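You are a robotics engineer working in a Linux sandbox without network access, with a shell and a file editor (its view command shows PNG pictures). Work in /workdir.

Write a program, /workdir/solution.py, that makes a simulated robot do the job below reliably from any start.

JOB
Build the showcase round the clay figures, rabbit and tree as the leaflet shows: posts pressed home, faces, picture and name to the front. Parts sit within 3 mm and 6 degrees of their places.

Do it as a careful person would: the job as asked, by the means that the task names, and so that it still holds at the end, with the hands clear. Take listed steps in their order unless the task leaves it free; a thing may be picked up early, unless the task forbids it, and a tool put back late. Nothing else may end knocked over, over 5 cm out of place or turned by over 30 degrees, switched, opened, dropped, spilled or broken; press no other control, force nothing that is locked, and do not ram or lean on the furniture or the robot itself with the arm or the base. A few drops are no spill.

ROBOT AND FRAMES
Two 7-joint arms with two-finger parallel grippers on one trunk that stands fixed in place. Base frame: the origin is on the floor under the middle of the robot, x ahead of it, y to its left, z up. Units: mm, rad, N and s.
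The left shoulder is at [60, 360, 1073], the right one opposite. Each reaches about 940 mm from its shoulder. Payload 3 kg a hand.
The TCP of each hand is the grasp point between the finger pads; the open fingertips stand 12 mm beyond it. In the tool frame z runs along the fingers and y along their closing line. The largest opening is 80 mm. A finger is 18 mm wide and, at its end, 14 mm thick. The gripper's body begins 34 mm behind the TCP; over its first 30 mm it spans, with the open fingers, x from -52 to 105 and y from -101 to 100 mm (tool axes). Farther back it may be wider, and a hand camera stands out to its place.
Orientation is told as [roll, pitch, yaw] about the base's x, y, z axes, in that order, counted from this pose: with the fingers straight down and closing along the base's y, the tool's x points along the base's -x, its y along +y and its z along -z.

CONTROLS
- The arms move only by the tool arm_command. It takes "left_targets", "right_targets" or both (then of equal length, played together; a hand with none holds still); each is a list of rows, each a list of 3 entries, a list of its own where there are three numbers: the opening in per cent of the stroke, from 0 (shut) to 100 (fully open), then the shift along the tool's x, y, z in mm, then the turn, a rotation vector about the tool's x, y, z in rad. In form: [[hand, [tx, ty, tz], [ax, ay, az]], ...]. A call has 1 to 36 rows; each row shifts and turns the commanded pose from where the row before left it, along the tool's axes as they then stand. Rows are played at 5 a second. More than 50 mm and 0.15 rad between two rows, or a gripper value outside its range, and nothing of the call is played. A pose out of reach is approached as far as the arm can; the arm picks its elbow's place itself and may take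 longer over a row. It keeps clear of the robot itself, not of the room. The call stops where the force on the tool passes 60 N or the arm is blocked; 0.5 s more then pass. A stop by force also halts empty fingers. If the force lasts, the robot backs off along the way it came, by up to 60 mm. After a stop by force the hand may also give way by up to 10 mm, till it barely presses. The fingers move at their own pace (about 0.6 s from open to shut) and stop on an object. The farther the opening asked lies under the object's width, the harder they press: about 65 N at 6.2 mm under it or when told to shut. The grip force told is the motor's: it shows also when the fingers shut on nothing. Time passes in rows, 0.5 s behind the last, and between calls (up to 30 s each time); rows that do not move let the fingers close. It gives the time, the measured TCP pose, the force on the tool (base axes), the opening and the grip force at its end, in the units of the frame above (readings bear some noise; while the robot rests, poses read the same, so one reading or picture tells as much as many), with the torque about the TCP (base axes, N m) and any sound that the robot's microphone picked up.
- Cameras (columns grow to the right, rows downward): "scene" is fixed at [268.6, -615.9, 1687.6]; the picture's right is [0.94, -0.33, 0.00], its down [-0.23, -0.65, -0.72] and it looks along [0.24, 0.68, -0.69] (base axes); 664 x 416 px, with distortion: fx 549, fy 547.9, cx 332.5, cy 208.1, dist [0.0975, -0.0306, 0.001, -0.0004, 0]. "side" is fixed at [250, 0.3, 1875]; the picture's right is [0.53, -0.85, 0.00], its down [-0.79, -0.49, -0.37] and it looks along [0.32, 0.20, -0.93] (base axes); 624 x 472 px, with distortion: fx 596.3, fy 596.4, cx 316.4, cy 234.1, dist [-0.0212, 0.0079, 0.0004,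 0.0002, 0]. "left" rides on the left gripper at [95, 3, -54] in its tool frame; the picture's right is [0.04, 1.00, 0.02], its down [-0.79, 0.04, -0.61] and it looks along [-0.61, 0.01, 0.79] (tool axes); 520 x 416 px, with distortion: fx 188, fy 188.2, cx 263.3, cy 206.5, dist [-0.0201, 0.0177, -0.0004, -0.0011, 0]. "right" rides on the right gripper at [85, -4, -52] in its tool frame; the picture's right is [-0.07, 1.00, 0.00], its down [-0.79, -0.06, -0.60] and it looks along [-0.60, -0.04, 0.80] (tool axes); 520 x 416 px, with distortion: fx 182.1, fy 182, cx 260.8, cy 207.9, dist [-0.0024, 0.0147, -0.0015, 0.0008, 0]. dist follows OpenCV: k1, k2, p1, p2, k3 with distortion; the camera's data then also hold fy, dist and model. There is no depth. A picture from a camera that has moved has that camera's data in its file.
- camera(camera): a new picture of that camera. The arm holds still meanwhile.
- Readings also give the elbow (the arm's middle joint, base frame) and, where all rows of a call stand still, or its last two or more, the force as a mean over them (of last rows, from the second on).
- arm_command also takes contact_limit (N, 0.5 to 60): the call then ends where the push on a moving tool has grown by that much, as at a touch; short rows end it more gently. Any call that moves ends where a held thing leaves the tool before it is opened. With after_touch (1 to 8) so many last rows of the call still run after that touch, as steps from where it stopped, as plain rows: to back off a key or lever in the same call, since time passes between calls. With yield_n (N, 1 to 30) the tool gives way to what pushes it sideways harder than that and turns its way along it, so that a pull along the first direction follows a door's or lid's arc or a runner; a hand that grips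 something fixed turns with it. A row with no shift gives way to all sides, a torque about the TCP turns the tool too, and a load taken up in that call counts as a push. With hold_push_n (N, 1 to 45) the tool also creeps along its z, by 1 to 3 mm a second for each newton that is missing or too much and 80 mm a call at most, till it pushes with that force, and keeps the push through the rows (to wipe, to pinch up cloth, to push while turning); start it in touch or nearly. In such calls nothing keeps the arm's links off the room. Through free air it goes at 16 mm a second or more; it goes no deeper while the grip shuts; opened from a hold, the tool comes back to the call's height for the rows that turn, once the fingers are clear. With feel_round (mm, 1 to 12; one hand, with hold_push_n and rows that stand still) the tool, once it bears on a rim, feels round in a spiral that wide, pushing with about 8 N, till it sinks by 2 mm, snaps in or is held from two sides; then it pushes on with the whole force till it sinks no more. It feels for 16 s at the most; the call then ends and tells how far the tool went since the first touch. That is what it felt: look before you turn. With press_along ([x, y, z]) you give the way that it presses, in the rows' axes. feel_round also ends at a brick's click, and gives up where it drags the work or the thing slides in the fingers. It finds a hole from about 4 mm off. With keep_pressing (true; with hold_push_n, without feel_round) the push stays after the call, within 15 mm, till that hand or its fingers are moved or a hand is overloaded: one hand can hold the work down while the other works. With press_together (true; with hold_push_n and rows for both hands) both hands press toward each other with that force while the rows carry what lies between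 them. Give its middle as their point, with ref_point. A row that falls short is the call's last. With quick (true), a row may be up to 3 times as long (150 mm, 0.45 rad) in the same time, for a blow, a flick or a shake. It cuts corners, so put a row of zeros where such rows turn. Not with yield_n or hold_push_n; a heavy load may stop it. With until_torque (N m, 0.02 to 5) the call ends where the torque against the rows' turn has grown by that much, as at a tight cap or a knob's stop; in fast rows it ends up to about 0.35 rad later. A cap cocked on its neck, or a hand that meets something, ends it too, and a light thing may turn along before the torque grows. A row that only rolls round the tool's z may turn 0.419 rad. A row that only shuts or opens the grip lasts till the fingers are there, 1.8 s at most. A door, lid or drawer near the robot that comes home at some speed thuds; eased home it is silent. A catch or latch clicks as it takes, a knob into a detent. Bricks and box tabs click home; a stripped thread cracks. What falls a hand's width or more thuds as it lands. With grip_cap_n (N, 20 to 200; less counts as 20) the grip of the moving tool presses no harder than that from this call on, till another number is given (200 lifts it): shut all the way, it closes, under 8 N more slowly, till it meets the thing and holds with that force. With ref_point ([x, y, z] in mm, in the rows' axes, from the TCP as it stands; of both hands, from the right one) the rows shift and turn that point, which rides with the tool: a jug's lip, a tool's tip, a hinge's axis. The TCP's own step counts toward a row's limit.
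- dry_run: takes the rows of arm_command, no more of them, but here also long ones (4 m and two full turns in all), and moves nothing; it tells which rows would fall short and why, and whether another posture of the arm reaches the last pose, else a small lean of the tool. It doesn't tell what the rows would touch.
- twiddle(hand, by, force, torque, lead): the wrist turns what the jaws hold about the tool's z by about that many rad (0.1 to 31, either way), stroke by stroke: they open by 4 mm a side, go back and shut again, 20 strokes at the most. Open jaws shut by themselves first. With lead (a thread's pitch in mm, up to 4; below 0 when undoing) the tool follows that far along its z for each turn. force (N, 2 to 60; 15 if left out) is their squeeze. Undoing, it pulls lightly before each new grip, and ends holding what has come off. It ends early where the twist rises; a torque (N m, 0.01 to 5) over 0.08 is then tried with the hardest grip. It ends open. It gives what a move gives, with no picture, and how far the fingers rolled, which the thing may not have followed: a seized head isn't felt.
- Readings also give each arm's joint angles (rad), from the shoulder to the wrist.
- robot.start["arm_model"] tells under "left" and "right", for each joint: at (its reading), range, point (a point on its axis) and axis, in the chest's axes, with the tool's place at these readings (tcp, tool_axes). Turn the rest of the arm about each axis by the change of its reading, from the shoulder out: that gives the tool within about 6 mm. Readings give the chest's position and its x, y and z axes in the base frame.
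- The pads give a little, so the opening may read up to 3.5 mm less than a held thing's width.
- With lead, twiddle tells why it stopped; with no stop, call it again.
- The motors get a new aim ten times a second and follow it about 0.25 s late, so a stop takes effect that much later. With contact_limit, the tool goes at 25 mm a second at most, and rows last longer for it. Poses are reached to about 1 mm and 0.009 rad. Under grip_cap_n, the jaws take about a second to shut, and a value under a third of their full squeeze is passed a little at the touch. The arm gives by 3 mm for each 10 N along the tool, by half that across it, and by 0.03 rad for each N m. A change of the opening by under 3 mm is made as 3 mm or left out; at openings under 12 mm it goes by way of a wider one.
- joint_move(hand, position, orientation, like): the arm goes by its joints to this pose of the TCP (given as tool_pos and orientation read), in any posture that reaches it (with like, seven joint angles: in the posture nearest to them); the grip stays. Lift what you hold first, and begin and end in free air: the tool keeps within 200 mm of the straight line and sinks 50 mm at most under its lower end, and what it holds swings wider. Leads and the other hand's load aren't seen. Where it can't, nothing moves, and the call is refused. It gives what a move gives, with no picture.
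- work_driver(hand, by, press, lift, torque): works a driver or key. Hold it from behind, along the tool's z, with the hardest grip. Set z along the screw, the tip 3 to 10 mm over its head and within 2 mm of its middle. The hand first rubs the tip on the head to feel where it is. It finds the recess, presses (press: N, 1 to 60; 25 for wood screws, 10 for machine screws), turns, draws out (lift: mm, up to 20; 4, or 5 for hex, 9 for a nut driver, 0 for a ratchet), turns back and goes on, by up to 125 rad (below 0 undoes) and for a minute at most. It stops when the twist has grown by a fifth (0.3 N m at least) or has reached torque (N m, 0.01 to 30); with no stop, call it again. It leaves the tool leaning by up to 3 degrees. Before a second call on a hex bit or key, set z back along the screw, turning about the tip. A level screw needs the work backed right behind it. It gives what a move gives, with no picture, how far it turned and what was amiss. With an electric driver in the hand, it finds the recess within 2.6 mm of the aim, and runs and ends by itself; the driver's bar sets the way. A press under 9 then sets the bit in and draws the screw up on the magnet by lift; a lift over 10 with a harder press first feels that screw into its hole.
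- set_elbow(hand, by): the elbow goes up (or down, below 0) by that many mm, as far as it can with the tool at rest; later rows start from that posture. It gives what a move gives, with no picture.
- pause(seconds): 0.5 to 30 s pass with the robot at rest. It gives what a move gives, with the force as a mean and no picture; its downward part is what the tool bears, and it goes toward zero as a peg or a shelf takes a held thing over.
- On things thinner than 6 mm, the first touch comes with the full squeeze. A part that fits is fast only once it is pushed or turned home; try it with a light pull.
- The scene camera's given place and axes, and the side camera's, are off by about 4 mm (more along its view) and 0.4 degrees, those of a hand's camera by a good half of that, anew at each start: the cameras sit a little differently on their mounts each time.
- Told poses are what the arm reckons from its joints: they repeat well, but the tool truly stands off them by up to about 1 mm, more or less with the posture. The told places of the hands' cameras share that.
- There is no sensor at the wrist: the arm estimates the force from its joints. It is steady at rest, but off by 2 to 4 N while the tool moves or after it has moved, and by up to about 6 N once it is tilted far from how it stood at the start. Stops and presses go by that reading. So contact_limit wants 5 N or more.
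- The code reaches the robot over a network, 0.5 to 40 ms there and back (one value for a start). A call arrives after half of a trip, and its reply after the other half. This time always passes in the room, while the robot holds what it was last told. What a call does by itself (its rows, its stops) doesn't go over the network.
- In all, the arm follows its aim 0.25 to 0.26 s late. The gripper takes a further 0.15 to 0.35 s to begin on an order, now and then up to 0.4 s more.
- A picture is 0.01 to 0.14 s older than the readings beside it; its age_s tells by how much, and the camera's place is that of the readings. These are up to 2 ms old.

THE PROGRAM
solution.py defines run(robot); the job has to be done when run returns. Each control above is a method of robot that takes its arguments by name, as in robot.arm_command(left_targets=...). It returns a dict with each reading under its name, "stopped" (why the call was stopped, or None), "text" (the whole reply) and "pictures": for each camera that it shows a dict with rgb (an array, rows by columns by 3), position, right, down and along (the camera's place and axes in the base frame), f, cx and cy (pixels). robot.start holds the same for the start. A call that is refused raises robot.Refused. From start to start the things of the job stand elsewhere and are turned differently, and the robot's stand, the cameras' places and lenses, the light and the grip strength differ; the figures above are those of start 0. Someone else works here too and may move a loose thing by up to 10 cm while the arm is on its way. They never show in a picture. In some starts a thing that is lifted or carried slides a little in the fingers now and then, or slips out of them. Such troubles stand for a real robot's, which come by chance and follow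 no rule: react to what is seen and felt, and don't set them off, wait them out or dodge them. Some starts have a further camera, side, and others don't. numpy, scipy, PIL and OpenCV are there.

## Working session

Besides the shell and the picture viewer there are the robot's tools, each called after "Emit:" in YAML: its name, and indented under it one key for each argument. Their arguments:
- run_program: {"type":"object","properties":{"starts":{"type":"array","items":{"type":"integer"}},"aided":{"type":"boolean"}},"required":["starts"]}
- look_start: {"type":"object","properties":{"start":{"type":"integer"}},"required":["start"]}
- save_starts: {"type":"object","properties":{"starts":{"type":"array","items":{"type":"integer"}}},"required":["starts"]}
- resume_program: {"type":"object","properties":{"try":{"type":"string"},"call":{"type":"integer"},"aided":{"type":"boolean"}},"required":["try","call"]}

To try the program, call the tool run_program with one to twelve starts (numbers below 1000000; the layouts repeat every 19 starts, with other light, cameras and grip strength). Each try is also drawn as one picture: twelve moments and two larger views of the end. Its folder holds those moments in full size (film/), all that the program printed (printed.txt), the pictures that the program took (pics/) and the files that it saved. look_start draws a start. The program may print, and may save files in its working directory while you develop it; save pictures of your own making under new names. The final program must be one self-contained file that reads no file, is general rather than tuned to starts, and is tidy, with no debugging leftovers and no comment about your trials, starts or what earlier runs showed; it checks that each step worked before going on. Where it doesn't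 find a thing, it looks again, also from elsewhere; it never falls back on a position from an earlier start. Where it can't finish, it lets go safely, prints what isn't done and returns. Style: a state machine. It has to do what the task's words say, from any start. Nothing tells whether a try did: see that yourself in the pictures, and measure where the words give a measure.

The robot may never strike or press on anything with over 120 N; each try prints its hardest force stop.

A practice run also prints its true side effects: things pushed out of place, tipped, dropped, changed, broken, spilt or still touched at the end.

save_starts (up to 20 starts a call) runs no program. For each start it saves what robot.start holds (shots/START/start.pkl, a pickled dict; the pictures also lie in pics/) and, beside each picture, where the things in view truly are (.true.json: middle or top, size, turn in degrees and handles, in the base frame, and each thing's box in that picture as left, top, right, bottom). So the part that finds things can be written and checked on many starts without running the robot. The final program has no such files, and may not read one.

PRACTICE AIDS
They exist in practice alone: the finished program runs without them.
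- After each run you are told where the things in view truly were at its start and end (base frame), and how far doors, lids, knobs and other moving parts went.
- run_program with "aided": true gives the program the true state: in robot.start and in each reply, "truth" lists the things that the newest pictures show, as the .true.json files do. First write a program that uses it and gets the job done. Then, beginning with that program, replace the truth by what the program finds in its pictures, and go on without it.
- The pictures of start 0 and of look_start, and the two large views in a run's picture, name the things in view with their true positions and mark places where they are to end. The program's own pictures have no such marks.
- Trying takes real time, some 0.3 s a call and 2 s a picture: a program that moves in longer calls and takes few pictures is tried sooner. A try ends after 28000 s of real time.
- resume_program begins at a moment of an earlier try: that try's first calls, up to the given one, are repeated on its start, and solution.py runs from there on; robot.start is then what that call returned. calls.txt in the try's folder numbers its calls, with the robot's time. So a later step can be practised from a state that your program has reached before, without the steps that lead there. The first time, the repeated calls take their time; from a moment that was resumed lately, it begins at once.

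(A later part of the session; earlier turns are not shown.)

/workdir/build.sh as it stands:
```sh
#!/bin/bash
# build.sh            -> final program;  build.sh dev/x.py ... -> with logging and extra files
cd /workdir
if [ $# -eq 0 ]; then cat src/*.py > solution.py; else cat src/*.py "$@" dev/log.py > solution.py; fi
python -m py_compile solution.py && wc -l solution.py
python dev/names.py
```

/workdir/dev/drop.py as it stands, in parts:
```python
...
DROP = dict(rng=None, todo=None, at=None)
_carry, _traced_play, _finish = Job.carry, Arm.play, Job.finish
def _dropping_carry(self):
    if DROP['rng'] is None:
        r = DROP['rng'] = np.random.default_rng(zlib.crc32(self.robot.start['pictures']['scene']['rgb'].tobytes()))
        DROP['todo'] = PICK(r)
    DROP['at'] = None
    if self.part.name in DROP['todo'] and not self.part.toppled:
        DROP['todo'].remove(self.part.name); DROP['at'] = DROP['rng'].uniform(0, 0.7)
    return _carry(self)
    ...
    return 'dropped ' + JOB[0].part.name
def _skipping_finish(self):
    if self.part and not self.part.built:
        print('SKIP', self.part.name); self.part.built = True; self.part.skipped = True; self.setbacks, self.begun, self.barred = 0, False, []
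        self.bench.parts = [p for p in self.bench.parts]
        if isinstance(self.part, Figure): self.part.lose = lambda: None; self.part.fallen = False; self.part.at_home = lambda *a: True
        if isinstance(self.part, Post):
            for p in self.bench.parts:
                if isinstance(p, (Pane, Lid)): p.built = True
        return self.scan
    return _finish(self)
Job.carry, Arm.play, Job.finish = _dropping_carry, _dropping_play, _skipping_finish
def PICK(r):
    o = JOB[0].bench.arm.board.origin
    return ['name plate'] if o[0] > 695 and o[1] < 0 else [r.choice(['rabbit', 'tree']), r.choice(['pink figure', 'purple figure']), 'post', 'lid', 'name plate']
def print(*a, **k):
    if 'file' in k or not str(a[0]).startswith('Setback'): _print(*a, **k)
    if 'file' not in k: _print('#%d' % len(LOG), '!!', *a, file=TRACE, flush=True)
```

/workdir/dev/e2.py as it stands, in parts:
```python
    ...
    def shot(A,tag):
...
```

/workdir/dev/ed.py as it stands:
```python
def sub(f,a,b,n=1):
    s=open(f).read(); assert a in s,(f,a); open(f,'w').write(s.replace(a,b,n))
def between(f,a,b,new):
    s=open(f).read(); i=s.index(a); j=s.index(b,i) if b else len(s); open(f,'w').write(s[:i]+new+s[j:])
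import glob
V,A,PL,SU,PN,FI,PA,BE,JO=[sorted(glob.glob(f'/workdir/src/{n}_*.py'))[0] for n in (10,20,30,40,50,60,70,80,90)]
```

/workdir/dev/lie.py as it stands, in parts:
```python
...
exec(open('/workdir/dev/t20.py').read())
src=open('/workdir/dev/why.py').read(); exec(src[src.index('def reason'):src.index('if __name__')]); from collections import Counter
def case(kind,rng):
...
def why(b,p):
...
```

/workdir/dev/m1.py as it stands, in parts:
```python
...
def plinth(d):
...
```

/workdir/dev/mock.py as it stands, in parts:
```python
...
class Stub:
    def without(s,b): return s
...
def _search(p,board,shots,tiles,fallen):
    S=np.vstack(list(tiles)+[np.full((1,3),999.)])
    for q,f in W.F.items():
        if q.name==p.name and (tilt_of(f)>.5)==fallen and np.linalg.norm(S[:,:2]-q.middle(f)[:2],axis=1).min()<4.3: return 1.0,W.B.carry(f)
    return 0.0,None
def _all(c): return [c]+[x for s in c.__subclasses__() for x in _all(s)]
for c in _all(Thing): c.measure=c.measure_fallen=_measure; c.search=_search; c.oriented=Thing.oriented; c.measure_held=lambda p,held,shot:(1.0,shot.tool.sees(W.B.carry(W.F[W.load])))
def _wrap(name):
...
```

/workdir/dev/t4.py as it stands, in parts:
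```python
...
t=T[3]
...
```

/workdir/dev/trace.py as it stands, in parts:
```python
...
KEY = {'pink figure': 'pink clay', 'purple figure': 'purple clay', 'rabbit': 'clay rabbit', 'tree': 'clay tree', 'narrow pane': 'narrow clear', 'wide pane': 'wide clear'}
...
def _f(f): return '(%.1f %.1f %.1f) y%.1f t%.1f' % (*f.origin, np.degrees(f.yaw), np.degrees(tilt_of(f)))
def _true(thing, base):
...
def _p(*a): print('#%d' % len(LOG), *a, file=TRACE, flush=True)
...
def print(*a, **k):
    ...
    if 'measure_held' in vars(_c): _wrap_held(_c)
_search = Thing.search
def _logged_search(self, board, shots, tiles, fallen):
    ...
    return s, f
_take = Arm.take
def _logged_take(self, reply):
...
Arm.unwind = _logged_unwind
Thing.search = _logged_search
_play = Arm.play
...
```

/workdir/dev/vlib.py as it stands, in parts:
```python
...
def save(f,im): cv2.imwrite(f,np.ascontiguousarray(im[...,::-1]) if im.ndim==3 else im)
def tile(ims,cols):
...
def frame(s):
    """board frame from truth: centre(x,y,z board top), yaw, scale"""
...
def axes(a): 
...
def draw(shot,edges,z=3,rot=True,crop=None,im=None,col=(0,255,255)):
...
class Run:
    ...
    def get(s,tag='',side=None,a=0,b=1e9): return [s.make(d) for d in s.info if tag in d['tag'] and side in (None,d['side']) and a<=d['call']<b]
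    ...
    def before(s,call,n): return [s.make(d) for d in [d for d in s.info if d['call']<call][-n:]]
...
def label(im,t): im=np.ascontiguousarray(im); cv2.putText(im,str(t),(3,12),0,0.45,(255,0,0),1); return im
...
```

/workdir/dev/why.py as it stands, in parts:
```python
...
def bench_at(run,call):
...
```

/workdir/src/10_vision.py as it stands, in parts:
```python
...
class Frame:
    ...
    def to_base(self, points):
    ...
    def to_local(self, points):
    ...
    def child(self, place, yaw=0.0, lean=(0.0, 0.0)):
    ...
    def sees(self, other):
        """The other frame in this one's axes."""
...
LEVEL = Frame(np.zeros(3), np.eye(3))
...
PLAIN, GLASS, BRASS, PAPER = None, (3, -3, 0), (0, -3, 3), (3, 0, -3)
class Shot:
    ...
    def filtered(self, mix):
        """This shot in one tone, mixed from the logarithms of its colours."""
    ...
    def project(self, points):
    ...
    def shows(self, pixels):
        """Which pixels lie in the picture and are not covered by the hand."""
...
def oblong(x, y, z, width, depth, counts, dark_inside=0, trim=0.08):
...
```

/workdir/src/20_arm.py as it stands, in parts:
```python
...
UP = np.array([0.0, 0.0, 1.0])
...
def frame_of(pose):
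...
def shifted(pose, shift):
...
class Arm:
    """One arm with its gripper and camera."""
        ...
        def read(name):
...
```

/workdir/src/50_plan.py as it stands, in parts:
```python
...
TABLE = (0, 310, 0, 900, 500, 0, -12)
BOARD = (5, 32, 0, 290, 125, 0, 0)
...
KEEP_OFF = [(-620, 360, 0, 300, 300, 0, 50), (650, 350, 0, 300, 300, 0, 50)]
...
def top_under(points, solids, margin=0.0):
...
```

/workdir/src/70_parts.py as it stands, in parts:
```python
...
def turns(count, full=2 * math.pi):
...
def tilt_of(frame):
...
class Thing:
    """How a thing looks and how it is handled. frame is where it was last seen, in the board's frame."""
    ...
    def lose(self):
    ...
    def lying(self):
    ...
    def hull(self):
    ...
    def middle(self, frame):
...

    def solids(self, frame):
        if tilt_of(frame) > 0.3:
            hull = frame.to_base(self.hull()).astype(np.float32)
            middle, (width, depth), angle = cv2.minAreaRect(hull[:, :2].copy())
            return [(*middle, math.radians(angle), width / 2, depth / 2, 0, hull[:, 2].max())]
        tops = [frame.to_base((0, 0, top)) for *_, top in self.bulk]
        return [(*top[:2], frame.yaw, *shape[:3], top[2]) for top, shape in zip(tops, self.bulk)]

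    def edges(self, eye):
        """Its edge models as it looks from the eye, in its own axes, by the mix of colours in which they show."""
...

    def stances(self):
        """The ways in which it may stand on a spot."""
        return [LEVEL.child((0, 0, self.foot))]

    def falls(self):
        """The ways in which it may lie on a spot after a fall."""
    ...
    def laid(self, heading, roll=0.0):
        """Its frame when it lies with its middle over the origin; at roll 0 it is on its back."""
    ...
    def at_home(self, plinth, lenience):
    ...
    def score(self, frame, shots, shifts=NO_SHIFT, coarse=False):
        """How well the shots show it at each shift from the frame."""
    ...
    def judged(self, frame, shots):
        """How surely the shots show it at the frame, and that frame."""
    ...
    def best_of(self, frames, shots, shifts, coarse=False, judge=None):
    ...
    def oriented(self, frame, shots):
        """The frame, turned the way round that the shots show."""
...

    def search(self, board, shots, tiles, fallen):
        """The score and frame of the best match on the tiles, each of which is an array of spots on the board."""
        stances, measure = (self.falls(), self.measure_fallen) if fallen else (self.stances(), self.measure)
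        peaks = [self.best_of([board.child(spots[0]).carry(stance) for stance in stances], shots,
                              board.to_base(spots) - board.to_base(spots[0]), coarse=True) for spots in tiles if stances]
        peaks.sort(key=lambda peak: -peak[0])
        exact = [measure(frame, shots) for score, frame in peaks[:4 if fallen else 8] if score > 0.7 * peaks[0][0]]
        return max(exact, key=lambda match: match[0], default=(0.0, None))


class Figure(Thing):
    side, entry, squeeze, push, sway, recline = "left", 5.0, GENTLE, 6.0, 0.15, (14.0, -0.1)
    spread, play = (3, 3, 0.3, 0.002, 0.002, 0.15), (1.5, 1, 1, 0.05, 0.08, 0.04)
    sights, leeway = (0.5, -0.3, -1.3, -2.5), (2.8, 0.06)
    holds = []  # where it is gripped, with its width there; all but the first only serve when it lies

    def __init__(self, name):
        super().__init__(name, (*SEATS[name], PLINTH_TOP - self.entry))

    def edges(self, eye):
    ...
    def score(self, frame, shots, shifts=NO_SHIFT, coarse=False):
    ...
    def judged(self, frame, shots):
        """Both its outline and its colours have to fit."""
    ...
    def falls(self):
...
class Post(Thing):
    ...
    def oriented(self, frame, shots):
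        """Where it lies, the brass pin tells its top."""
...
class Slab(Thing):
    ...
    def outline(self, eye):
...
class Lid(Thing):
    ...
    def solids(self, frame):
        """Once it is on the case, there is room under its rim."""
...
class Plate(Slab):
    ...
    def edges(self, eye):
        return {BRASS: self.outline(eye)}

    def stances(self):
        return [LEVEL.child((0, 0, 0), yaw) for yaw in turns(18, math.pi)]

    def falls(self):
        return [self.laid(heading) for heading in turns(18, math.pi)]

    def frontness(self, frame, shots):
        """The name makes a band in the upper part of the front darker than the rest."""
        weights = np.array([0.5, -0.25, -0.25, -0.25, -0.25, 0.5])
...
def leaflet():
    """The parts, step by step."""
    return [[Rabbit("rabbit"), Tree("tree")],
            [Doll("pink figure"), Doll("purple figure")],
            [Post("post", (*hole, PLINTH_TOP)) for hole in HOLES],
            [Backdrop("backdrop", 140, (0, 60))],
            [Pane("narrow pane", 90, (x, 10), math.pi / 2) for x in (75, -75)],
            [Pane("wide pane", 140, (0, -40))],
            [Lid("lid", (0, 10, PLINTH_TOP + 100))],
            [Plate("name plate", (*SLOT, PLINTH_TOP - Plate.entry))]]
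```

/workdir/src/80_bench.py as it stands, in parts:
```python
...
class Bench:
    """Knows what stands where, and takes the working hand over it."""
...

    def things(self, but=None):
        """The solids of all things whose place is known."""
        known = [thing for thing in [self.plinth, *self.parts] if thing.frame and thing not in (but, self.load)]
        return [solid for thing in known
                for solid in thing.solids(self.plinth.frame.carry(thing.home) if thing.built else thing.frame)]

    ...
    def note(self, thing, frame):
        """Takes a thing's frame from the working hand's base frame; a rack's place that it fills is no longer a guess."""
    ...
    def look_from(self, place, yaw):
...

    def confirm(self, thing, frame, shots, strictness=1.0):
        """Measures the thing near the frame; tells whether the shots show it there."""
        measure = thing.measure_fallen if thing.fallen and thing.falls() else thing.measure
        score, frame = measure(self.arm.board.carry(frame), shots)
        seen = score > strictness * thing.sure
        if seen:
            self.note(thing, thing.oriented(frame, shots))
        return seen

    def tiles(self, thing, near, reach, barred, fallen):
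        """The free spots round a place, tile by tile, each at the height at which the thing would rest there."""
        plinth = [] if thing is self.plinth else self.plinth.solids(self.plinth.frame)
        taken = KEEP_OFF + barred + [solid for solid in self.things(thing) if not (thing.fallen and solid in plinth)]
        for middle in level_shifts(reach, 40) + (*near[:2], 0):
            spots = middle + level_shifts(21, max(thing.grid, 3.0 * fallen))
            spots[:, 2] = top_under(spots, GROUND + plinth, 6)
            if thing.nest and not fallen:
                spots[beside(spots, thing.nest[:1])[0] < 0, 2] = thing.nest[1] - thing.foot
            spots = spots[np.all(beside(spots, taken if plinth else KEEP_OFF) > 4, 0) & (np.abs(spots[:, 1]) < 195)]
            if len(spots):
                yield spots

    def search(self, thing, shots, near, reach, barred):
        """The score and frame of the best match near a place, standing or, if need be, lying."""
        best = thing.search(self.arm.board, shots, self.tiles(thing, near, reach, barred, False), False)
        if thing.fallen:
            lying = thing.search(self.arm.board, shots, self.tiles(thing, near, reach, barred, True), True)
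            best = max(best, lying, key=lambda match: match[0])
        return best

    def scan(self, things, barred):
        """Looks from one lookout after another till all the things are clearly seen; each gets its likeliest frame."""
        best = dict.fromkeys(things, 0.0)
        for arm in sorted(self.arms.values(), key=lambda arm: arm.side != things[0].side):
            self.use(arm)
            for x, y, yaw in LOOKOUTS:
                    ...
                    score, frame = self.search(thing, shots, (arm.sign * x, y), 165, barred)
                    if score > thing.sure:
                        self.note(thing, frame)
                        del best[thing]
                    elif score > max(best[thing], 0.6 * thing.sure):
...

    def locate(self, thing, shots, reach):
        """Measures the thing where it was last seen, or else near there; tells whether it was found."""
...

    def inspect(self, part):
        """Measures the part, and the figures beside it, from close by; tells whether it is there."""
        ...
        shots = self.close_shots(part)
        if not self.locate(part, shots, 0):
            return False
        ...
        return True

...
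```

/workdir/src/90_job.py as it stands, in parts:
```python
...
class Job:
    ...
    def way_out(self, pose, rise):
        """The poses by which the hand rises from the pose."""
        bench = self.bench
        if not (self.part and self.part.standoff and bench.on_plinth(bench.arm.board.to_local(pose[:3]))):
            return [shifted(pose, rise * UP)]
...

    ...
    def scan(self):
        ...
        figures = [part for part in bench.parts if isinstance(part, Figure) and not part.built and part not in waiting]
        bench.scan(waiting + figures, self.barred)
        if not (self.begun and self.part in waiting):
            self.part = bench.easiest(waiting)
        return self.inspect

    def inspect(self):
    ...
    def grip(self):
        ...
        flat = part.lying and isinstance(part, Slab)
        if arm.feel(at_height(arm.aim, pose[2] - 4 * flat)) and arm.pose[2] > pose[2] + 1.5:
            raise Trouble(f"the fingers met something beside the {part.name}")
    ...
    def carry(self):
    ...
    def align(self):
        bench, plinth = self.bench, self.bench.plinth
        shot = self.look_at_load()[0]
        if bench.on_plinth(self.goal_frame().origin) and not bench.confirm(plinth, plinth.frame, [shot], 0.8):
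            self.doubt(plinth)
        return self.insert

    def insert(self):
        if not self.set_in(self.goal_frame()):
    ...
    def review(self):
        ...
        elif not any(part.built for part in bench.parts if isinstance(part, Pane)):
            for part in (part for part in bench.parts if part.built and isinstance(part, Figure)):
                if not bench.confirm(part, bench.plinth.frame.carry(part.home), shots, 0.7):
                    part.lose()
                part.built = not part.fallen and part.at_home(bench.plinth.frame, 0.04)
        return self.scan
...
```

```bash
cd /workdir
cat > /tmp/e.py <<'E'
exec(open('/workdir/dev/ed.py').read())
between(PA,'''    def search(self, board, shots, tiles, fallen):''','''class Figure(''','''    def matches(self, board, shots, tiles, fallen):
        """The scores and frames of the best matches on the tiles, each of which is an array of spots on the board."""
        stances, measure = (self.falls(), self.measure_fallen) if fallen else (self.stances(), self.measure)
        peaks = [self.best_of([board.child(spots[0]).carry(stance) for stance in stances], shots,
                              board.to_base(spots) - board.to_base(spots[0]), coarse=True) for spots in tiles if stances]
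        peaks.sort(key=lambda peak: -peak[0])
        return [measure(frame, shots) for score, frame in peaks[:5 if fallen else 8] if score > 0.7 * peaks[0][0]]


''')
sub(PA,'''        return {BRASS: self.outline(eye)}

''','''        return {BRASS: self.outline(eye)}

    def views(self, frame, shots):
        """Where it lies flat, its rims are in shadow and only its upper face shows."""
        if abs(frame.axes[2, 1]) < 0.8:
            return super().views(frame, shots)
        face = LEVEL.child((0, 2 * np.sign(frame.axes[2, 1]), 13), 0, (math.pi / 2, 0))
        return {shot.filtered(BRASS): face.edges(oblong(0, 0, 0, 60, 26, (20, 14), 1)) for shot in shots}

''')
between(BE,'''    def things(self''','''    def solids(self''','''    def frame_of(self, thing):
        return self.plinth.frame.carry(thing.home) if thing.built else thing.frame

    def things(self, but=None):
        """The solids of all things whose place is known."""
        known = [thing for thing in [self.plinth, *self.parts] if thing.frame and thing not in (but, self.load)]
        return [solid for thing in known for solid in thing.solids(self.frame_of(thing))]

''')
between(BE,'''    def confirm(self''','''    def tiles(''','''    def weighed(self, thing, score, frame):
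        """The match, with a lower score where the thing would lie sunk in the board or the table."""
        axis = self.arm.board.to_local(frame.to_base(np.outer((0.1, 0.5, 0.9), thing.height * UP)))
        sunk = np.min(axis[:, 2] - top_under(axis, [TABLE, BOARD], -4)) < thing.recline[0] / 2 - 2.5
        return score * (0.7 if sunk and tilt_of(frame) > 0.8 else 1.0), frame

    def measured(self, thing, frame, shots):
        measure = thing.measure_fallen if thing.fallen and thing.falls() else thing.measure
        return self.weighed(thing, *measure(self.arm.board.carry(frame), shots))

    def accept(self, thing, match, shots, strictness=1.0):
        """Notes the match if it is good enough, and tells whether it is."""
        seen = match[0] > strictness * thing.sure
        if seen:
            self.note(thing, thing.oriented(match[1], shots))
        return seen

    def confirm(self, thing, frame, shots, strictness=1.0):
        """Measures the thing near the frame; tells whether the shots show it there."""
        return self.accept(thing, self.measured(thing, frame, shots), shots, strictness)

''')
between(BE,'''    def search(self''','''    def scan(''','''    def search(self, thing, shots, near, reach, barred):
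        """The score and frame of the best match near a place, standing or, if need be, lying."""
        board = self.arm.board
        for other in self.parts:
            if other.name == thing.name and other is not thing and other.frame and other.hides:
                shots = [shot.without(board.carry(self.frame_of(other)).to_base(other.hull())) for shot in shots]
        matches = [self.weighed(thing, *match) for lying in {False, thing.fallen}
                   for match in thing.matches(board, shots, self.tiles(thing, near, reach, barred, lying), lying)]
        return max(matches, key=lambda match: match[0], default=(0.0, None))

''')
sub(BE,'''                    if score > thing.sure:
                        self.note(thing, frame)
''','''                    if self.accept(thing, (score, frame), shots):
''')
between(BE,'''    def locate(self''','''    def inspect(''','''    def locate(self, part, shots):
        """Measures the part where it was last seen, or near there; tells whether it was found."""
        match = self.measured(part, part.frame, shots)
        if part.fallen or match[0] <= part.sure:
            match = max(match, self.search(part, shots, part.middle(part.frame), 0, []), key=lambda each: each[0])
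        return self.accept(part, match, shots, 1.1 if part.fallen else 1.0)

''')
sub(BE,'self.locate(part, shots, 0)','self.locate(part, shots)')
between(JO,'''        bench = self.bench
        shots = [bench.look_from(bench.plinth''','''            for part in (part for part in bench.parts if part.built''','''        bench, plinth = self.bench, self.bench.plinth
        shots = [bench.look_from(plinth.frame.to_base((aside, -40, 200)), 0.0) for aside in (-40, 40)]
        if not (bench.confirm(plinth, plinth.frame, shots, 0.8)
                or bench.accept(plinth, bench.search(plinth, shots, plinth.frame.origin, 100, []), shots, 1.3)):
            self.doubted.pop(plinth, None)
        elif not any(part.built for part in bench.parts if isinstance(part, Pane)):
''')
sub(JO,'''bench.confirm(part, bench.plinth.frame.carry(part.home), shots, 0.7):
                    part.lose()
                part.built = not part.fallen and part.at_home(bench.plinth.frame, 0.04)''','''bench.confirm(part, plinth.frame.carry(part.home), shots, 0.7):
                    part.lose()
                part.built = not part.fallen and part.at_home(plinth.frame, 0.04)''')
sub(JO,'''        bench.scan(waiting + figures, self.barred)
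''','''        bench.scan(waiting + figures, self.barred)
        unseen = [part for part in bench.parts if isinstance(part, (Lid, Plate)) and not (part.frame or part.fallen)]
        if unseen and any(part.frame and part.lying for part in waiting):
            bench.scan(unseen, [])
''')
sub(JO,'arm.pose[2] > pose[2] + 1.5:','arm.pose[2] > pose[2] + 1.5 + flat:')
T='/workdir/dev/trace.py'
between(T,'_search = Thing.search','_take = Arm.take','''_search = Bench.search
def _logged_search(self, thing, *a):
    t0 = time.process_time(); s, f = _search(self, thing, *a)
    _p('   search', thing.name, 's%.2f' % s, f and _f(self.arm.board.sees(f)), 'cpu %.0f' % (time.process_time() - t0) + (_true(thing, f) if f else ''))
    return s, f
''')
sub(T,'Thing.search = _logged_search','Bench.search = _logged_search')
M='/workdir/dev/mock.py'
sub(M,'return 1.0,W.B.carry(f)\n    return 0.0,None','return [(1.0,W.B.carry(f))]\n    return []')
sub(M,'c.search=_search','c.matches=_search')
E
python /tmp/e.py; ./build.sh; cat > dev/t30.py <<'E'
# replays scans/inspections of fallen parts from run 020
__name__='x'
exec(open('/workdir/dev/why.py').read())
K=dict(KEY)
def rep(s,c,p,b,sc,f,sh):
    T=[t for t in sh.truth if K.get(p.name,p.name) in t['name'] and t['tilt']>20]
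    L=f and b.arm.board.sees(f)
    print(s,c,p.name[:6],'s%.2f'%sc,L and (p.middle(L).round(),'ax%d t%d'%(np.degrees(np.arctan2(L.axes[1,2],L.axes[0,2])),np.degrees(tilt_of(L)))),T and f and ('true t%d'%T[0]['tilt'],(p.middle(f)-T[0]['centre']).round(1)),flush=True)
C=[(353,508,516),(354,484,492),(351,611,619),(343,945,None),(343,949,None),(351,504,512),(351,487,None),(343,103,112),(343,128,137),(357,362,371)]
for s,c1,c2 in C[int(sys.argv[1])::2]:
    R,b,p=bench_at(s,c1-1); p.lose(); p.frame=None; sh=R.before(c1,2); b.arm=b.arms[sh[0].side]
    near=b.arm.board.to_local((sh[0].tool.origin+sh[1].tool.origin)/2)
    sc,f=b.search(p,sh,near,165,[]); rep(s,c1,p,b,sc,f,sh[0])
    if c2:
        p.frame=b.arm.board.sees(f); sh=R.before(c2,4); b.arm=b.arms[sh[0].side]; ok=b.locate(p,sh); F=b.arm.board.carry(p.frame); rep('  ',ok,p,b,p.judged(F,sh)[0],F,sh[0])
E
export OMP_NUM_THREADS=1; (python dev/t30.py 0 > /tmp/l1.txt 2>&1 & python dev/t30.py 1 > /tmp/l2.txt 2>&1; wait); cat /tmp/l1.txt /tmp/l2.txt | sed 's/array//g'
```

```text
1959 solution.py
353 508 name p s0.56 (([237.,  64.,  10.]), 'ax176 t93') ('true t90', ([-3.8,  2.7,  7.5]))
   True name p s0.58 (([241.,  68.,   3.]), 'ax177 t84') ('true t90', ([-1.1, -1.8,  0.9]))
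351 611 name p s0.72 (([205.,  50.,  24.]), 'ax98 t70') ('true t90', ([-3.7,  0.4,  5.2]))
   True name p s0.68 (([207.,  52.,  21.]), 'ax-81 t106') ('true t90', ([-1.6, -1.6,  2.5]))
343 949 name p s0.43 (([  -9., -188.,    9.]), 'ax90 t87') ('true t90', ([-218.1,  260.4,    6.2]))
351 487 post s0.71 (([111.,  66.,  23.]), 'ax-24 t105') ('true t73', ([0. , 2.6, 0.6]))
343 128 tree s0.39 (([130.,  47.,  42.]), 'ax149 t0') ('true t103', ([-15.3,  13.9,  26.1]))
   True tree s0.61 (([142.,  63.,  17.]), 'ax52 t103') ('true t103', ([ 0.5, -0.5, -0.1]))
354 484 name p s0.47 (([207., 101.,  11.]), 'ax91 t77') ('true t90', ([-4.5,  1.5,  8.5]))
   True name p s0.46 (([209., 107.,   2.]), 'ax-91 t103') ('true t90', ([ 0.9, -1.3, -0.4]))
343 945 name p s0.40 (([225.,  40.,  17.]), 'ax92 t66') ('true t90', ([-4.6,  2.1, 14.1]))
351 504 post s0.65 (([117.,  70.,  16.]), 'ax151 t83') ('true t73', ([ 5. , -1.3, -6.1]))
   True post s0.59 (([114.,  67.,  23.]), 'ax155 t72') ('true t73', ([ 1.7, -0.1,  1. ]))
343 103 tree s0.40 (([128.,  46.,  42.]), 'ax-120 t0') ('true t103', ([-16.1,  15.9,  26.1]))
   True tree s0.60 (([143.,  62.,  18.]), 'ax52 t103') ('true t103', ([ 0.5, -0.8,  0. ]))
357 362 post s0.77 (([19., 45., 28.]), 'ax158 t86') ('true t100', ([-84.9,  76.5,  11.4]))
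   True post s0.64 (([20., 47., 30.]), 'ax159 t90') ('true t100', ([-82.1,  76.5,  13. ]))
```

```bash
cd /workdir && export OMP_NUM_THREADS=1; cat > /tmp/a.py <<'E'
__name__='x'
exec(open('/workdir/dev/why.py').read())
ims=[]
for s,c,n in ((353,516,4),(354,492,4),(351,620,4),(343,945,2),(353,508,2)):
    R,b,p=bench_at(s,c); B=b.arm.board; S=R.before(c,n); t=[t for t in S[0].truth if 'name plate' in t['name']][0]
    m=B.to_local(t['centre']); F=max([B.carry(p.laid(h).shifted(m-2*UP)) for h in turns(180,np.pi)],key=lambda F:p.score(F,S)[0])
    sc=p.score(F,S)[0]; v=Plate.views; Plate.views=Thing.views; sc2=p.score(F,S)[0]; Plate.views=v
    print(s,m,sc,sc2)
    for sh in S:
        m=sh.project(p.middle(F)).astype(int); f=sh.filtered(BRASS); g=copy.copy(f); g.rgb=np.dstack([np.log(f.rgb[...,0])*80-200]*3)
        im=draw(g,F.edges(list(p.views(F,[sh]).values())[0]),3,rot=False,col=(255,0,0))[3*max(m[1]-42,0):3*(m[1]+42),3*max(m[0]-48,0):3*(m[0]+48)]
        ims.append(label(im,s))
save('/workdir/v/a.png',tile(ims,4))
E
python /tmp/a.py
```

```text
353 [238.53  68.36   2.6 ] 0.5388813680347301 0.5806870800283157
354 [207.72 106.15   2.36] 0.31618351886824164 0.30585128996808464
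351 [206.12  53.85  17.91] 0.6486043053514016 0.7020889621621161
343 [226.45  44.5    2.91] 0.23824399067930163 0.2911875960826098
353 [238.53  68.36   2.6 ] 0.4662062569430342 0.5195974716318917
```

View /workdir/v/a.png

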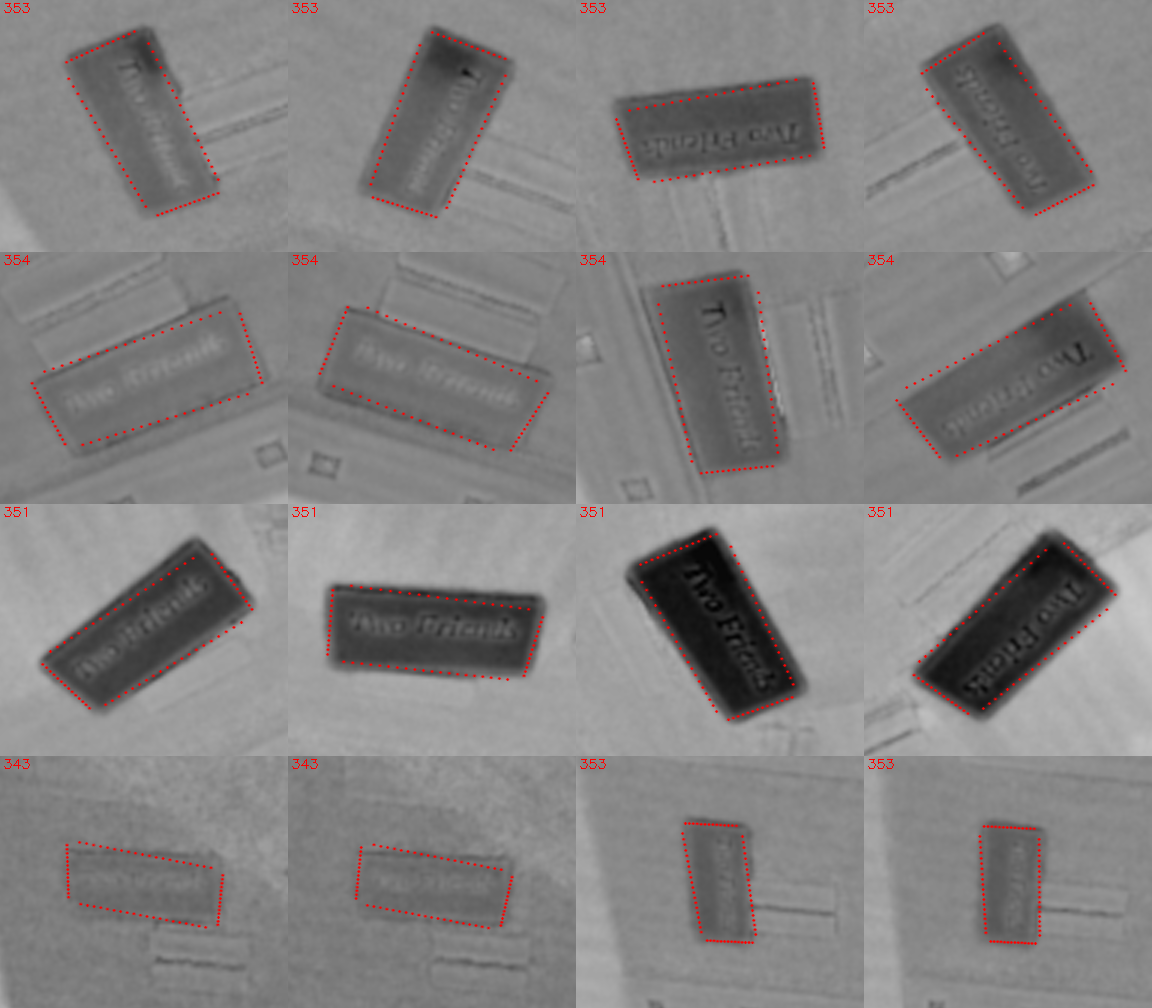

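```bash
cd /workdir && cat > /tmp/e.py <<'E'
exec(open('/workdir/dev/ed.py').read())
between(PA,'''        """Where it lies flat, its rims''','''    def stances(self):
        return [LEVEL.child((0, 0, 0), yaw) for yaw in turns(18''','''        """Where it lies flat, its upper face also stands out brightly."""
        face = LEVEL.child((0, 2 * np.sign(frame.axes[2, 1]), 13), 0, (math.pi / 2, 0))
        rim = face.edges(oblong(0, 0, 0, 60, 26, (30, 14), -1))
        return super().views(frame, shots) | {shot: rim for shot in shots if abs(frame.axes[2, 1]) > 0.8}

''')
sub('/workdir/dev/t30.py','for s,c1,c2 in C[int','for s,c1,c2 in C[:5][int')
E
python /tmp/e.py; export OMP_NUM_THREADS=1; (python dev/t30.py 0 > /tmp/l1.txt 2>&1 & python dev/t30.py 1 > /tmp/l2.txt 2>&1; wait); cat /tmp/l1.txt /tmp/l2.txt | sed 's/array//g'
```

```text
353 508 name p s0.63 (([239.,  68.,   3.]), 'ax177 t85') ('true t90', ([-0.3, -0.2,  0.3]))
   True name p s0.68 (([239.,  69.,   2.]), 'ax177 t89') ('true t90', ([ 0.2, -0.6, -0.8]))
351 611 name p s0.75 (([206.,  53.,  19.]), 'ax98 t88') ('true t90', ([-0.8, -0.1,  1. ]))
   True name p s0.79 (([206.,  53.,  18.]), 'ax-81 t90') ('true t90', ([-0.4, -0.2, -0. ]))
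343 949 name p s0.55 (([226.,  44.,   4.]), 'ax93 t90') ('true t90', ([-0.1,  0.9,  0.9]))
354 484 name p s0.50 (([206., 105.,   7.]), 'ax91 t88') ('true t90', ([-1. ,  1.6,  4.3]))
   True name p s0.53 (([208., 106.,   4.]), 'ax-91 t94') ('true t90', ([ 0.3, -0.2,  1.3]))
343 945 name p s0.50 (([226.,  45.,   4.]), 'ax91 t89') ('true t90', ([0.3, 0.2, 0.9]))
```

```bash
cd /workdir
cat > /tmp/e.py <<'E'
exec(open('/workdir/dev/ed.py').read())
D='/workdir/dev/drop.py'
between(D,'def _skipping_finish','Job.carry, Arm.play','''def _skipping_finish(self):
    p = self.part
    if isinstance(p, Figure) and not p.built:
        print('SKIP', p.name); self.setbacks, self.begun, self.barred = 0, False, []
        self.steps = [[q for q in s if q is not p] for s in self.steps]; self.bench.parts.remove(p); self.part = None
        if p.frame: KEEP_OFF.extend(p.solids(p.frame))
        return self.scan
    return _finish(self)
''')
between(D,'def PICK','def print','''def PICK(r):
    return [r.choice(['rabbit', 'tree', 'pink figure', 'purple figure']), 'post', 'name plate']
''')
sub(D,"if self.part.name in DROP['todo'] and not self.part.toppled:","if self.part.name in DROP['todo'] and not self.part.toppled and (self.part.name != 'post' or DROP['rng'].random() < 0.5):")
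sub(D,"uniform(0, 0.7)","uniform(0, 0.5)")
E
python /tmp/e.py; ./build.sh dev/trace.py dev/drop.py; export OMP_NUM_THREADS=1; (timeout 500 python dev/mock.py 0 1 3 5 7 9 10 > /tmp/m1.txt 2>&1 & timeout 500 python dev/mock.py 4 6 11 12 14 17 > /tmp/m2.txt 2>&1; wait); cut -c1-330 /tmp/m1.txt /tmp/m2.txt
```

```text
2122 solution.py
0 cpu19 calls 338 pics 134 The showcase is built.;  
1 cpu19 calls 343 pics 134 The showcase is built.;  
3 cpu20 calls 341 pics 134 The showcase is built.;  
5 cpu19 calls 339 pics 134 The showcase is built.;  
7 cpu17 calls 340 pics 134 The showcase is built.;  
9 cpu18 calls 344 pics 134 [rabbit l x0 z25 y158 p-0.45 l0.00 r4.4 s193] The showcase is built.;  
10 cpu21 calls 339 pics 134 The showcase is built.;  
4 cpu20 calls 340 pics 134 [rabbit l x0 z22 y210 p0.00 l0.00 r4.2 s119] [pink f l x0 z61 y188 p0.00 l0.00 r10.3 s19] The showcase is built.;  
6 cpu20 calls 343 pics 134 [rabbit r x-3 z23 y105 p-0.90 l0.00 r4.0 s13] The showcase is built.;  
11 cpu25 calls 363 pics 141 [rabbit l x0 z24 y38 p0.30 l0.00 r3.8 s46] [pink f r x0 z61 y240 p0.60 l0.00 r7.5 s23] [backdr l x-50 z90 y90 p-0.75 l0.28 r1.9 s17] [wide p l x0 z90 y-90 p0.00 l0.42 r10.9 s24] [name p r x0 z25 y0 p0.75 l0.00 r4.3 s204] The showcase is built.;  backdr/insert/post:-5 backdr/release/post:-5
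12 cpu24 calls 346 pics 134 [backdr r x12 z90 y90 p0.75 l0.00 r2.2 s24] [wide p l x-12 z90 y-90 p0.30 l0.42 r13.2 s18] [name p r x0 z25 y0 p0.75 l0.00 r4.3 s253] The showcase is built.;  narrow/release/pink f:2
14 cpu20 calls 343 pics 134 The showcase is built.;  
17 cpu20 calls 339 pics 134 [rabbit l x1 z24 y142 p0.60 l0.00 r2.2 s91] The showcase is built.;  rabbit/grip/purple:2
```

Emit:
run_program:
  starts: [361,362,364,366,372,373]
  aided: true

```text
start 361: the program ran to its end; ended at 2168 s after 877 calls; force stops 1, the hardest at 60 N; side effects: show rabbit on the floor; picture: runs/021_start361/film.png
truly, at the start (base frame, mm): pink clay figure middle [745.0, 222.0, 792.0], turned 80.0 degrees; purple clay figure middle [510.0, 313.0, 792.0], turned -126.0 degrees; green clay tree middle [503.0, 264.0, 795.0], turned 67.0 degrees; white clay rabbit middle [473.0, 389.0, 777.0], turned 163.0 degrees; painted blue backdrop middle [649.0, 359.0, 805.0], turned -77.0 degrees; wide clear pane middle [693.0, 370.0, 805.0], turned -77.0 degrees; narrow clear pane middle [604.0, 349.0, 805.0], turned -77.0 degrees; narrow clear pane middle [560.0, 338.0, 805.0], turned -77.0 degrees; showcase lid middle [606.0, -63.0, 775.0], turned -159.0 degrees; gold name plate middle [725.0, -38.0, 768.0], turned 103.0 degrees; grooved corner post middle [768.0, 45.0, 816.0], turned 6.0 degrees; grooved corner post middle [778.0, -1.0, 816.0], turned -82.0 degrees; grooved corner post middle [789.0, -46.0, 816.0], turned 103.0 degrees; grooved corner post middle [800.0, -91.0, 816.0], turned 103.0 degrees; oblong showcase plinth middle [603.0, 146.0, 763.0], turned -77.0 degrees; showcase work board middle [634.0, 148.0, 754.0], turned -77.0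 degrees
truly, at the end (base frame, mm): pink clay figure middle [594.0, 191.0, 810.0], turned -77.0 degrees; purple clay figure middle [604.0, 150.0, 810.0], turned -76.0 degrees; green clay tree middle [645.0, 113.0, 812.0], turned 96.0 degrees; painted blue backdrop middle [661.0, 163.0, 824.0], turned -76.0 degrees; wide clear pane middle [563.0, 140.0, 824.0], turned -76.0 degrees; narrow clear pane middle [631.0, 78.0, 824.0], turned 14.0 degrees; narrow clear pane middle [594.0, 225.0, 824.0], turned 14.0 degrees; showcase lid middle [613.0, 151.0, 888.0], turned 104.0 degrees; gold name plate middle [542.0, 134.0, 780.0], turned -77.0 degrees; grooved corner post middle [581.0, 65.0, 824.0], turned 14.0 degrees; grooved corner post middle [545.0, 213.0, 824.0], turned 14.0 degrees; grooved corner post middle [680.0, 90.0, 824.0], turned -77.0 degrees; grooved corner post middle [643.0, 237.0, 824.0], turned 104.0 degrees; apple doll arm middle [621.0, 588.0, 760.0], turned -77.0 degrees; pink doll bodice middle [616.0, 662.0, 764.0], turned -77.0 degrees; red hat flower middle [702.0, 559.0, 757.0], turned -77.0 degrees
SKIP rabbit
The showcase is built.
cpu 554 calls 877 shots 287

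start 362: the program ran to its end; ended at 1754 s after 813 calls; force stops 0; side effects: none; picture: runs/021_start362/film.png
truly, at the start (base frame, mm): pink clay figure middle [496.0, 311.0, 801.0], turned -147.0 degrees; purple clay figure middle [507.0, 270.0, 801.0], turned 77.0 degrees; green clay tree middle [474.0, 207.0, 804.0], turned 118.0 degrees; white clay rabbit middle [689.0, 122.0, 786.0], turned -72.0 degrees; painted blue backdrop middle [695.0, 261.0, 814.0], turned -95.0 degrees; wide clear pane middle [649.0, 265.0, 814.0], turned -95.0 degrees; narrow clear pane middle [603.0, 269.0, 814.0], turned -95.0 degrees; narrow clear pane middle [557.0, 272.0, 814.0], turned -95.0 degrees; showcase lid middle [467.0, -132.0, 784.0], turned 54.0 degrees; gold name plate middle [597.0, -142.0, 777.0], turned 85.0 degrees; grooved corner post middle [665.0, -76.0, 825.0], turned -100.0 degrees; grooved corner post middle [661.0, -123.0, 825.0], turned 85.0 degrees; grooved corner post middle [657.0, -170.0, 825.0], turned 173.0 degrees; grooved corner post middle [653.0, -217.0, 825.0], turned 0.0 degrees; showcase leaflet middle [813.0, -1.0, 881.0], turned -95.0 degrees; showcase work board middle [568.0, 66.0, 763.0], turned -95.0 degrees
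truly, at the end (base frame, mm): pink clay figure middle [544.0, 116.0, 819.0], turned -95.0 degrees; purple clay figure middle [541.0, 73.0, 819.0], turned -94.0 degrees; green clay tree middle [568.0, 25.0, 821.0], turned 98.0 degrees; white clay rabbit middle [521.0, 29.0, 804.0], turned -95.0 degrees; painted blue backdrop middle [599.0, 67.0, 833.0], turned -95.0 degrees; wide clear pane middle [498.0, 78.0, 833.0], turned -95.0 degrees; narrow clear pane middle [543.0, -4.0, 833.0], turned -5.0 degrees; narrow clear pane middle [555.0, 149.0, 833.0], turned -5.0 degrees; showcase lid middle [548.0, 73.0, 899.0], turned 85.0 degrees; gold name plate middle [475.0, 79.0, 789.0], turned -95.0 degrees; grooved corner post middle [504.0, 153.0, 833.0], turned -95.0 degrees; grooved corner post middle [606.0, 145.0, 833.0], turned 85.0 degrees; grooved corner post middle [491.0, 0.0, 833.0], turned 175.0 degrees; grooved corner post middle [593.0, -8.0, 833.0], turned -5.0 degrees; folded teal t-shirt middle [596.0, -694.0, 779.0], turned -93.0 degrees; teal t-shirt middle [674.0, -435.0, 770.0], its own corners (two of the hem, then the upper outer ends) [[622.0, -454.0, 751.0], [679.0, -429.0, 750.0], [702.0, -499.0, 749.0], [640.0, -316.0, 750.0]], the middle of its top edge [722.0, -403.0, 750.0], 22% lying open
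The showcase is built.
cpu 315 calls 813 shots 243

start 364: the program ran to its end; ended at 1574 s after 739 calls; force stops 1, the hardest at 67 N; side effects: none; picture: runs/021_start364/film.png
truly, at the start (base frame, mm): pink clay figure middle [518.0, 336.0, 789.0], turned 72.0 degrees; purple clay figure middle [724.0, 248.0, 789.0], turned 88.0 degrees; green clay tree middle [545.0, 270.0, 792.0], turned 140.0 degrees; white clay rabbit middle [502.0, 392.0, 775.0], turned 125.0 degrees; painted blue backdrop middle [729.0, 366.0, 802.0], turned -78.0 degrees; wide clear pane middle [685.0, 357.0, 802.0], turned -78.0 degrees; narrow clear pane middle [641.0, 348.0, 802.0], turned -78.0 degrees; narrow clear pane middle [597.0, 338.0, 802.0], turned -78.0 degrees; showcase lid middle [629.0, -76.0, 772.0], turned -55.0 degrees; gold name plate middle [749.0, -39.0, 766.0], turned 102.0 degrees; grooved corner post middle [794.0, 42.0, 813.0], turned -166.0 degrees; grooved corner post middle [803.0, -3.0, 813.0], turned 102.0 degrees; grooved corner post middle [812.0, -48.0, 813.0], turned 107.0 degrees; grooved corner post middle [822.0, -93.0, 813.0], turned 102.0 degrees; apple doll arm middle [662.0, 579.0, 759.0], turned -78.0 degrees; oblong showcase plinth middle [634.0, 147.0, 761.0], turned -78.0 degrees
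truly, at the end (base frame, mm): pink clay figure middle [628.0, 189.0, 806.0], turned -77.0 degrees; purple clay figure middle [637.0, 148.0, 806.0], turned -79.0 degrees; green clay tree middle [675.0, 111.0, 809.0], turned -157.0 degrees; white clay rabbit middle [630.0, 102.0, 792.0], turned -77.0 degrees; painted blue backdrop middle [693.0, 160.0, 821.0], turned -78.0 degrees; wide clear pane middle [595.0, 139.0, 821.0], turned -78.0 degrees; narrow clear pane middle [628.0, 223.0, 821.0], turned 12.0 degrees; narrow clear pane middle [660.0, 77.0, 821.0], turned 12.0 degrees; showcase lid middle [644.0, 150.0, 884.0], turned -78.0 degrees; gold name plate middle [574.0, 134.0, 778.0], turned -77.0 degrees; grooved corner post middle [709.0, 87.0, 821.0], turned -168.0 degrees; grooved corner post middle [611.0, 66.0, 821.0], turned -78.0 degrees; grooved corner post middle [580.0, 212.0, 821.0], turned -168.0 degrees; grooved corner post middle [677.0, 233.0, 821.0], turned 102.0 degrees; apple doll arm middle [662.0, 579.0, 759.0], turned -78.0 degrees; pink doll bodice middle [658.0, 657.0, 763.0], turned -78.0 degrees
The showcase is built.
cpu 210 calls 739 shots 206

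start 366: the program ran to its end; ended at 1236 s after 606 calls; force stops 0; side effects: none; picture: runs/021_start366/film.png
truly, at the start (base frame, mm): pink clay figure middle [567.0, 128.0, 786.0], turned 98.0 degrees; purple clay figure middle [578.0, 179.0, 786.0], turned 62.0 degrees; green clay tree middle [584.0, 51.0, 789.0], turned 36.0 degrees; white clay rabbit middle [769.0, -45.0, 771.0], turned 179.0 degrees; painted blue backdrop middle [781.0, 102.0, 799.0], turned -94.0 degrees; wide clear pane middle [735.0, 105.0, 799.0], turned -94.0 degrees; narrow clear pane middle [689.0, 108.0, 799.0], turned -94.0 degrees; narrow clear pane middle [643.0, 111.0, 799.0], turned -94.0 degrees; showcase lid middle [566.0, -312.0, 769.0], turned 72.0 degrees; gold name plate middle [690.0, -302.0, 762.0], turned 86.0 degrees; grooved corner post middle [756.0, -235.0, 810.0], turned 86.0 degrees; grooved corner post middle [753.0, -282.0, 810.0], turned 87.0 degrees; grooved corner post middle [750.0, -329.0, 810.0], turned 175.0 degrees; grooved corner post middle [747.0, -376.0, 810.0], turned 86.0 degrees; oblong showcase plinth middle [627.0, -88.0, 757.0], turned -94.0 degrees; showcase work board middle [657.0, -95.0, 748.0], turned -94.0 degrees
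truly, at the end (base frame, mm): pink clay figure middle [635.0, -47.0, 804.0], turned -95.0 degrees; purple clay figure middle [632.0, -89.0, 804.0], turned -94.0 degrees; green clay tree middle [659.0, -138.0, 806.0], turned -16.0 degrees; white clay rabbit middle [613.0, -134.0, 789.0], turned -94.0 degrees; painted blue backdrop middle [691.0, -95.0, 818.0], turned -94.0 degrees; wide clear pane middle [588.0, -87.0, 818.0], turned -94.0 degrees; narrow clear pane middle [633.0, -167.0, 818.0], turned -4.0 degrees; narrow clear pane middle [645.0, -14.0, 818.0], turned -4.0 degrees; showcase lid middle [640.0, -91.0, 884.0], turned 86.0 degrees; gold name plate middle [566.0, -84.0, 774.0], turned -94.0 degrees; grooved corner post middle [594.0, -10.0, 819.0], turned 86.0 degrees; grooved corner post middle [583.0, -163.0, 819.0], turned 85.0 degrees; grooved corner post middle [685.0, -171.0, 819.0], turned 176.0 degrees; grooved corner post middle [696.0, -18.0, 819.0], turned 86.0 degrees; teal t-shirt middle [772.0, -594.0, 755.0], its own corners (two of the hem, then the upper outer ends) [[720.0, -614.0, 737.0], [776.0, -588.0, 735.0], [800.0, -657.0, 735.0], [736.0, -476.0, 735.0]], the middle of its top edge [819.0, -562.0, 735.0], 22% lying open; blue doll boot middle [796.0, 629.0, 758.0], turned -82.0 degrees
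The showcase is built.
cpu 140 calls 606 shots 173

start 372: the program ran to its end; ended at 2488 s after 942 calls; force stops 1, the hardest at 65 N; side effects: show sign was dropped, not set down; picture: runs/021_start372/film.png
truly, at the start (base frame, mm): pink clay figure middle [829.0, 0.0, 786.0], turned 97.0 degrees; purple clay figure middle [719.0, 171.0, 786.0], turned 73.0 degrees; green clay tree middle [674.0, 76.0, 788.0], turned 172.0 degrees; white clay rabbit middle [700.0, 129.0, 772.0], turned -112.0 degrees; painted blue backdrop middle [835.0, 101.0, 797.0], turned -102.0 degrees; wide clear pane middle [877.0, 92.0, 797.0], turned -102.0 degrees; narrow clear pane middle [793.0, 110.0, 797.0], turned -102.0 degrees; narrow clear pane middle [751.0, 119.0, 797.0], turned -102.0 degrees; showcase lid middle [635.0, -245.0, 769.0], turned 86.0 degrees; gold name plate middle [739.0, -270.0, 763.0], turned 78.0 degrees; grooved corner post middle [809.0, -216.0, 808.0], turned 78.0 degrees; grooved corner post middle [800.0, -259.0, 808.0], turned 78.0 degrees; grooved corner post middle [791.0, -302.0, 808.0], turned 78.0 degrees; grooved corner post middle [781.0, -345.0, 808.0], turned 78.0 degrees; oblong showcase plinth middle [710.0, -63.0, 758.0], turned -102.0 degrees; showcase work board middle [737.0, -74.0, 750.0], turned -102.0 degrees
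truly, at the end (base frame, mm): pink clay figure middle [720.0, -26.0, 802.0], turned -106.0 degrees; purple clay figure middle [802.0, 198.0, 756.0], turned 126.0 degrees; green clay tree middle [730.0, -112.0, 804.0], turned 98.0 degrees; white clay rabbit middle [689.0, -103.0, 788.0], turned -103.0 degrees; painted blue backdrop middle [767.0, -76.0, 816.0], turned -103.0 degrees; wide clear pane middle [673.0, -57.0, 816.0], turned -103.0 degrees; narrow clear pane middle [703.0, -136.0, 816.0], turned -13.0 degrees; narrow clear pane middle [735.0, 3.0, 816.0], turned -13.0 degrees; showcase lid middle [720.0, -67.0, 876.0], turned 77.0 degrees; gold name plate middle [708.0, -243.0, 750.0], turned 70.0 degrees; grooved corner post middle [657.0, -126.0, 816.0], turned 77.0 degrees; grooved corner post middle [689.0, 14.0, 816.0], turned -15.0 degrees; grooved corner post middle [751.0, -147.0, 816.0], turned 77.0 degrees; grooved corner post middle [782.0, -7.0, 816.0], turned 168.0 degrees; teal t-shirt middle [778.0, -584.0, 758.0], its own corners (two of the hem, then the upper outer ends) [[724.0, -596.0, 739.0], [783.0, -579.0, 738.0], [797.0, -651.0, 737.0], [759.0, -462.0, 738.0]], the middle of its top edge [830.0, -559.0, 738.0], 22% lying open; folded teal t-shirt middle [667.0, -831.0, 767.0], turned -101.0 degrees
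SKIP purple figure
Not done: name plate
cpu 887 calls 942 shots 280

start 373: the program ran to its end; ended at 1421 s after 516 calls; force stops 0; side effects: show post2 was dropped, not set down; picture: runs/021_start373/film.png
truly, at the start (base frame, mm): pink clay figure middle [821.0, -93.0, 793.0], turned -5.0 degrees; purple clay figure middle [691.0, 47.0, 793.0], turned 172.0 degrees; green clay tree middle [676.0, -13.0, 796.0], turned 155.0 degrees; white clay rabbit middle [672.0, 94.0, 779.0], turned -109.0 degrees; painted blue backdrop middle [822.0, 24.0, 805.0], turned -100.0 degrees; wide clear pane middle [864.0, 17.0, 805.0], turned -100.0 degrees; narrow clear pane middle [779.0, 32.0, 805.0], turned -100.0 degrees; narrow clear pane middle [737.0, 40.0, 805.0], turned -100.0 degrees; showcase lid middle [625.0, -344.0, 777.0], turned -80.0 degrees; gold name plate middle [736.0, -347.0, 771.0], turned 80.0 degrees; grooved corner post middle [804.0, -292.0, 816.0], turned -102.0 degrees; grooved corner post middle [797.0, -335.0, 816.0], turned 80.0 degrees; grooved corner post middle [789.0, -378.0, 816.0], turned 80.0 degrees; grooved corner post middle [781.0, -421.0, 816.0], turned 80.0 degrees; oblong showcase plinth middle [701.0, -142.0, 766.0], turned -100.0 degrees; apple doll arm middle [887.0, 246.0, 766.0], turned -100.0 degrees
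truly, at the end (base frame, mm): pink clay figure middle [712.0, -105.0, 810.0], turned -101.0 degrees; purple clay figure middle [705.0, -145.0, 810.0], turned -100.0 degrees; green clay tree middle [725.0, -192.0, 812.0], turned 155.0 degrees; white clay rabbit middle [682.0, -184.0, 796.0], turned -100.0 degrees; painted blue backdrop middle [823.0, 24.0, 805.0], turned -100.0 degrees; wide clear pane middle [865.0, 16.0, 805.0], turned -100.0 degrees; narrow clear pane middle [781.0, 32.0, 805.0], turned -100.0 degrees; narrow clear pane middle [738.0, 40.0, 805.0], turned -100.0 degrees; showcase lid middle [625.0, -344.0, 777.0], turned -80.0 degrees; gold name plate middle [736.0, -347.0, 771.0], turned 80.0 degrees; grooved corner post middle [746.0, -225.0, 823.0], turned -100.0 degrees; grooved corner post middle [799.0, -322.0, 816.0], turned 80.0 degrees; grooved corner post middle [790.0, -343.0, 821.0], turned 80.0 degrees; grooved corner post middle [781.0, -421.0, 816.0], turned 80.0 degrees; teal t-shirt middle [784.0, -661.0, 766.0], its own corners (two of the hem, then the upper outer ends) [[731.0, -675.0, 747.0], [789.0, -656.0, 746.0], [805.0, -728.0, 745.0], [762.0, -540.0, 746.0]], the middle of its top edge [835.0, -635.0, 746.0], 22% lying open; blue doll boot middle [951.0, 550.0, 769.0], turned -88.0 degrees
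Not done: post, post, post, backdrop, narrow pane, narrow pane, wide pane, lid, name plate
cpu 489 calls 516 shots 192
```

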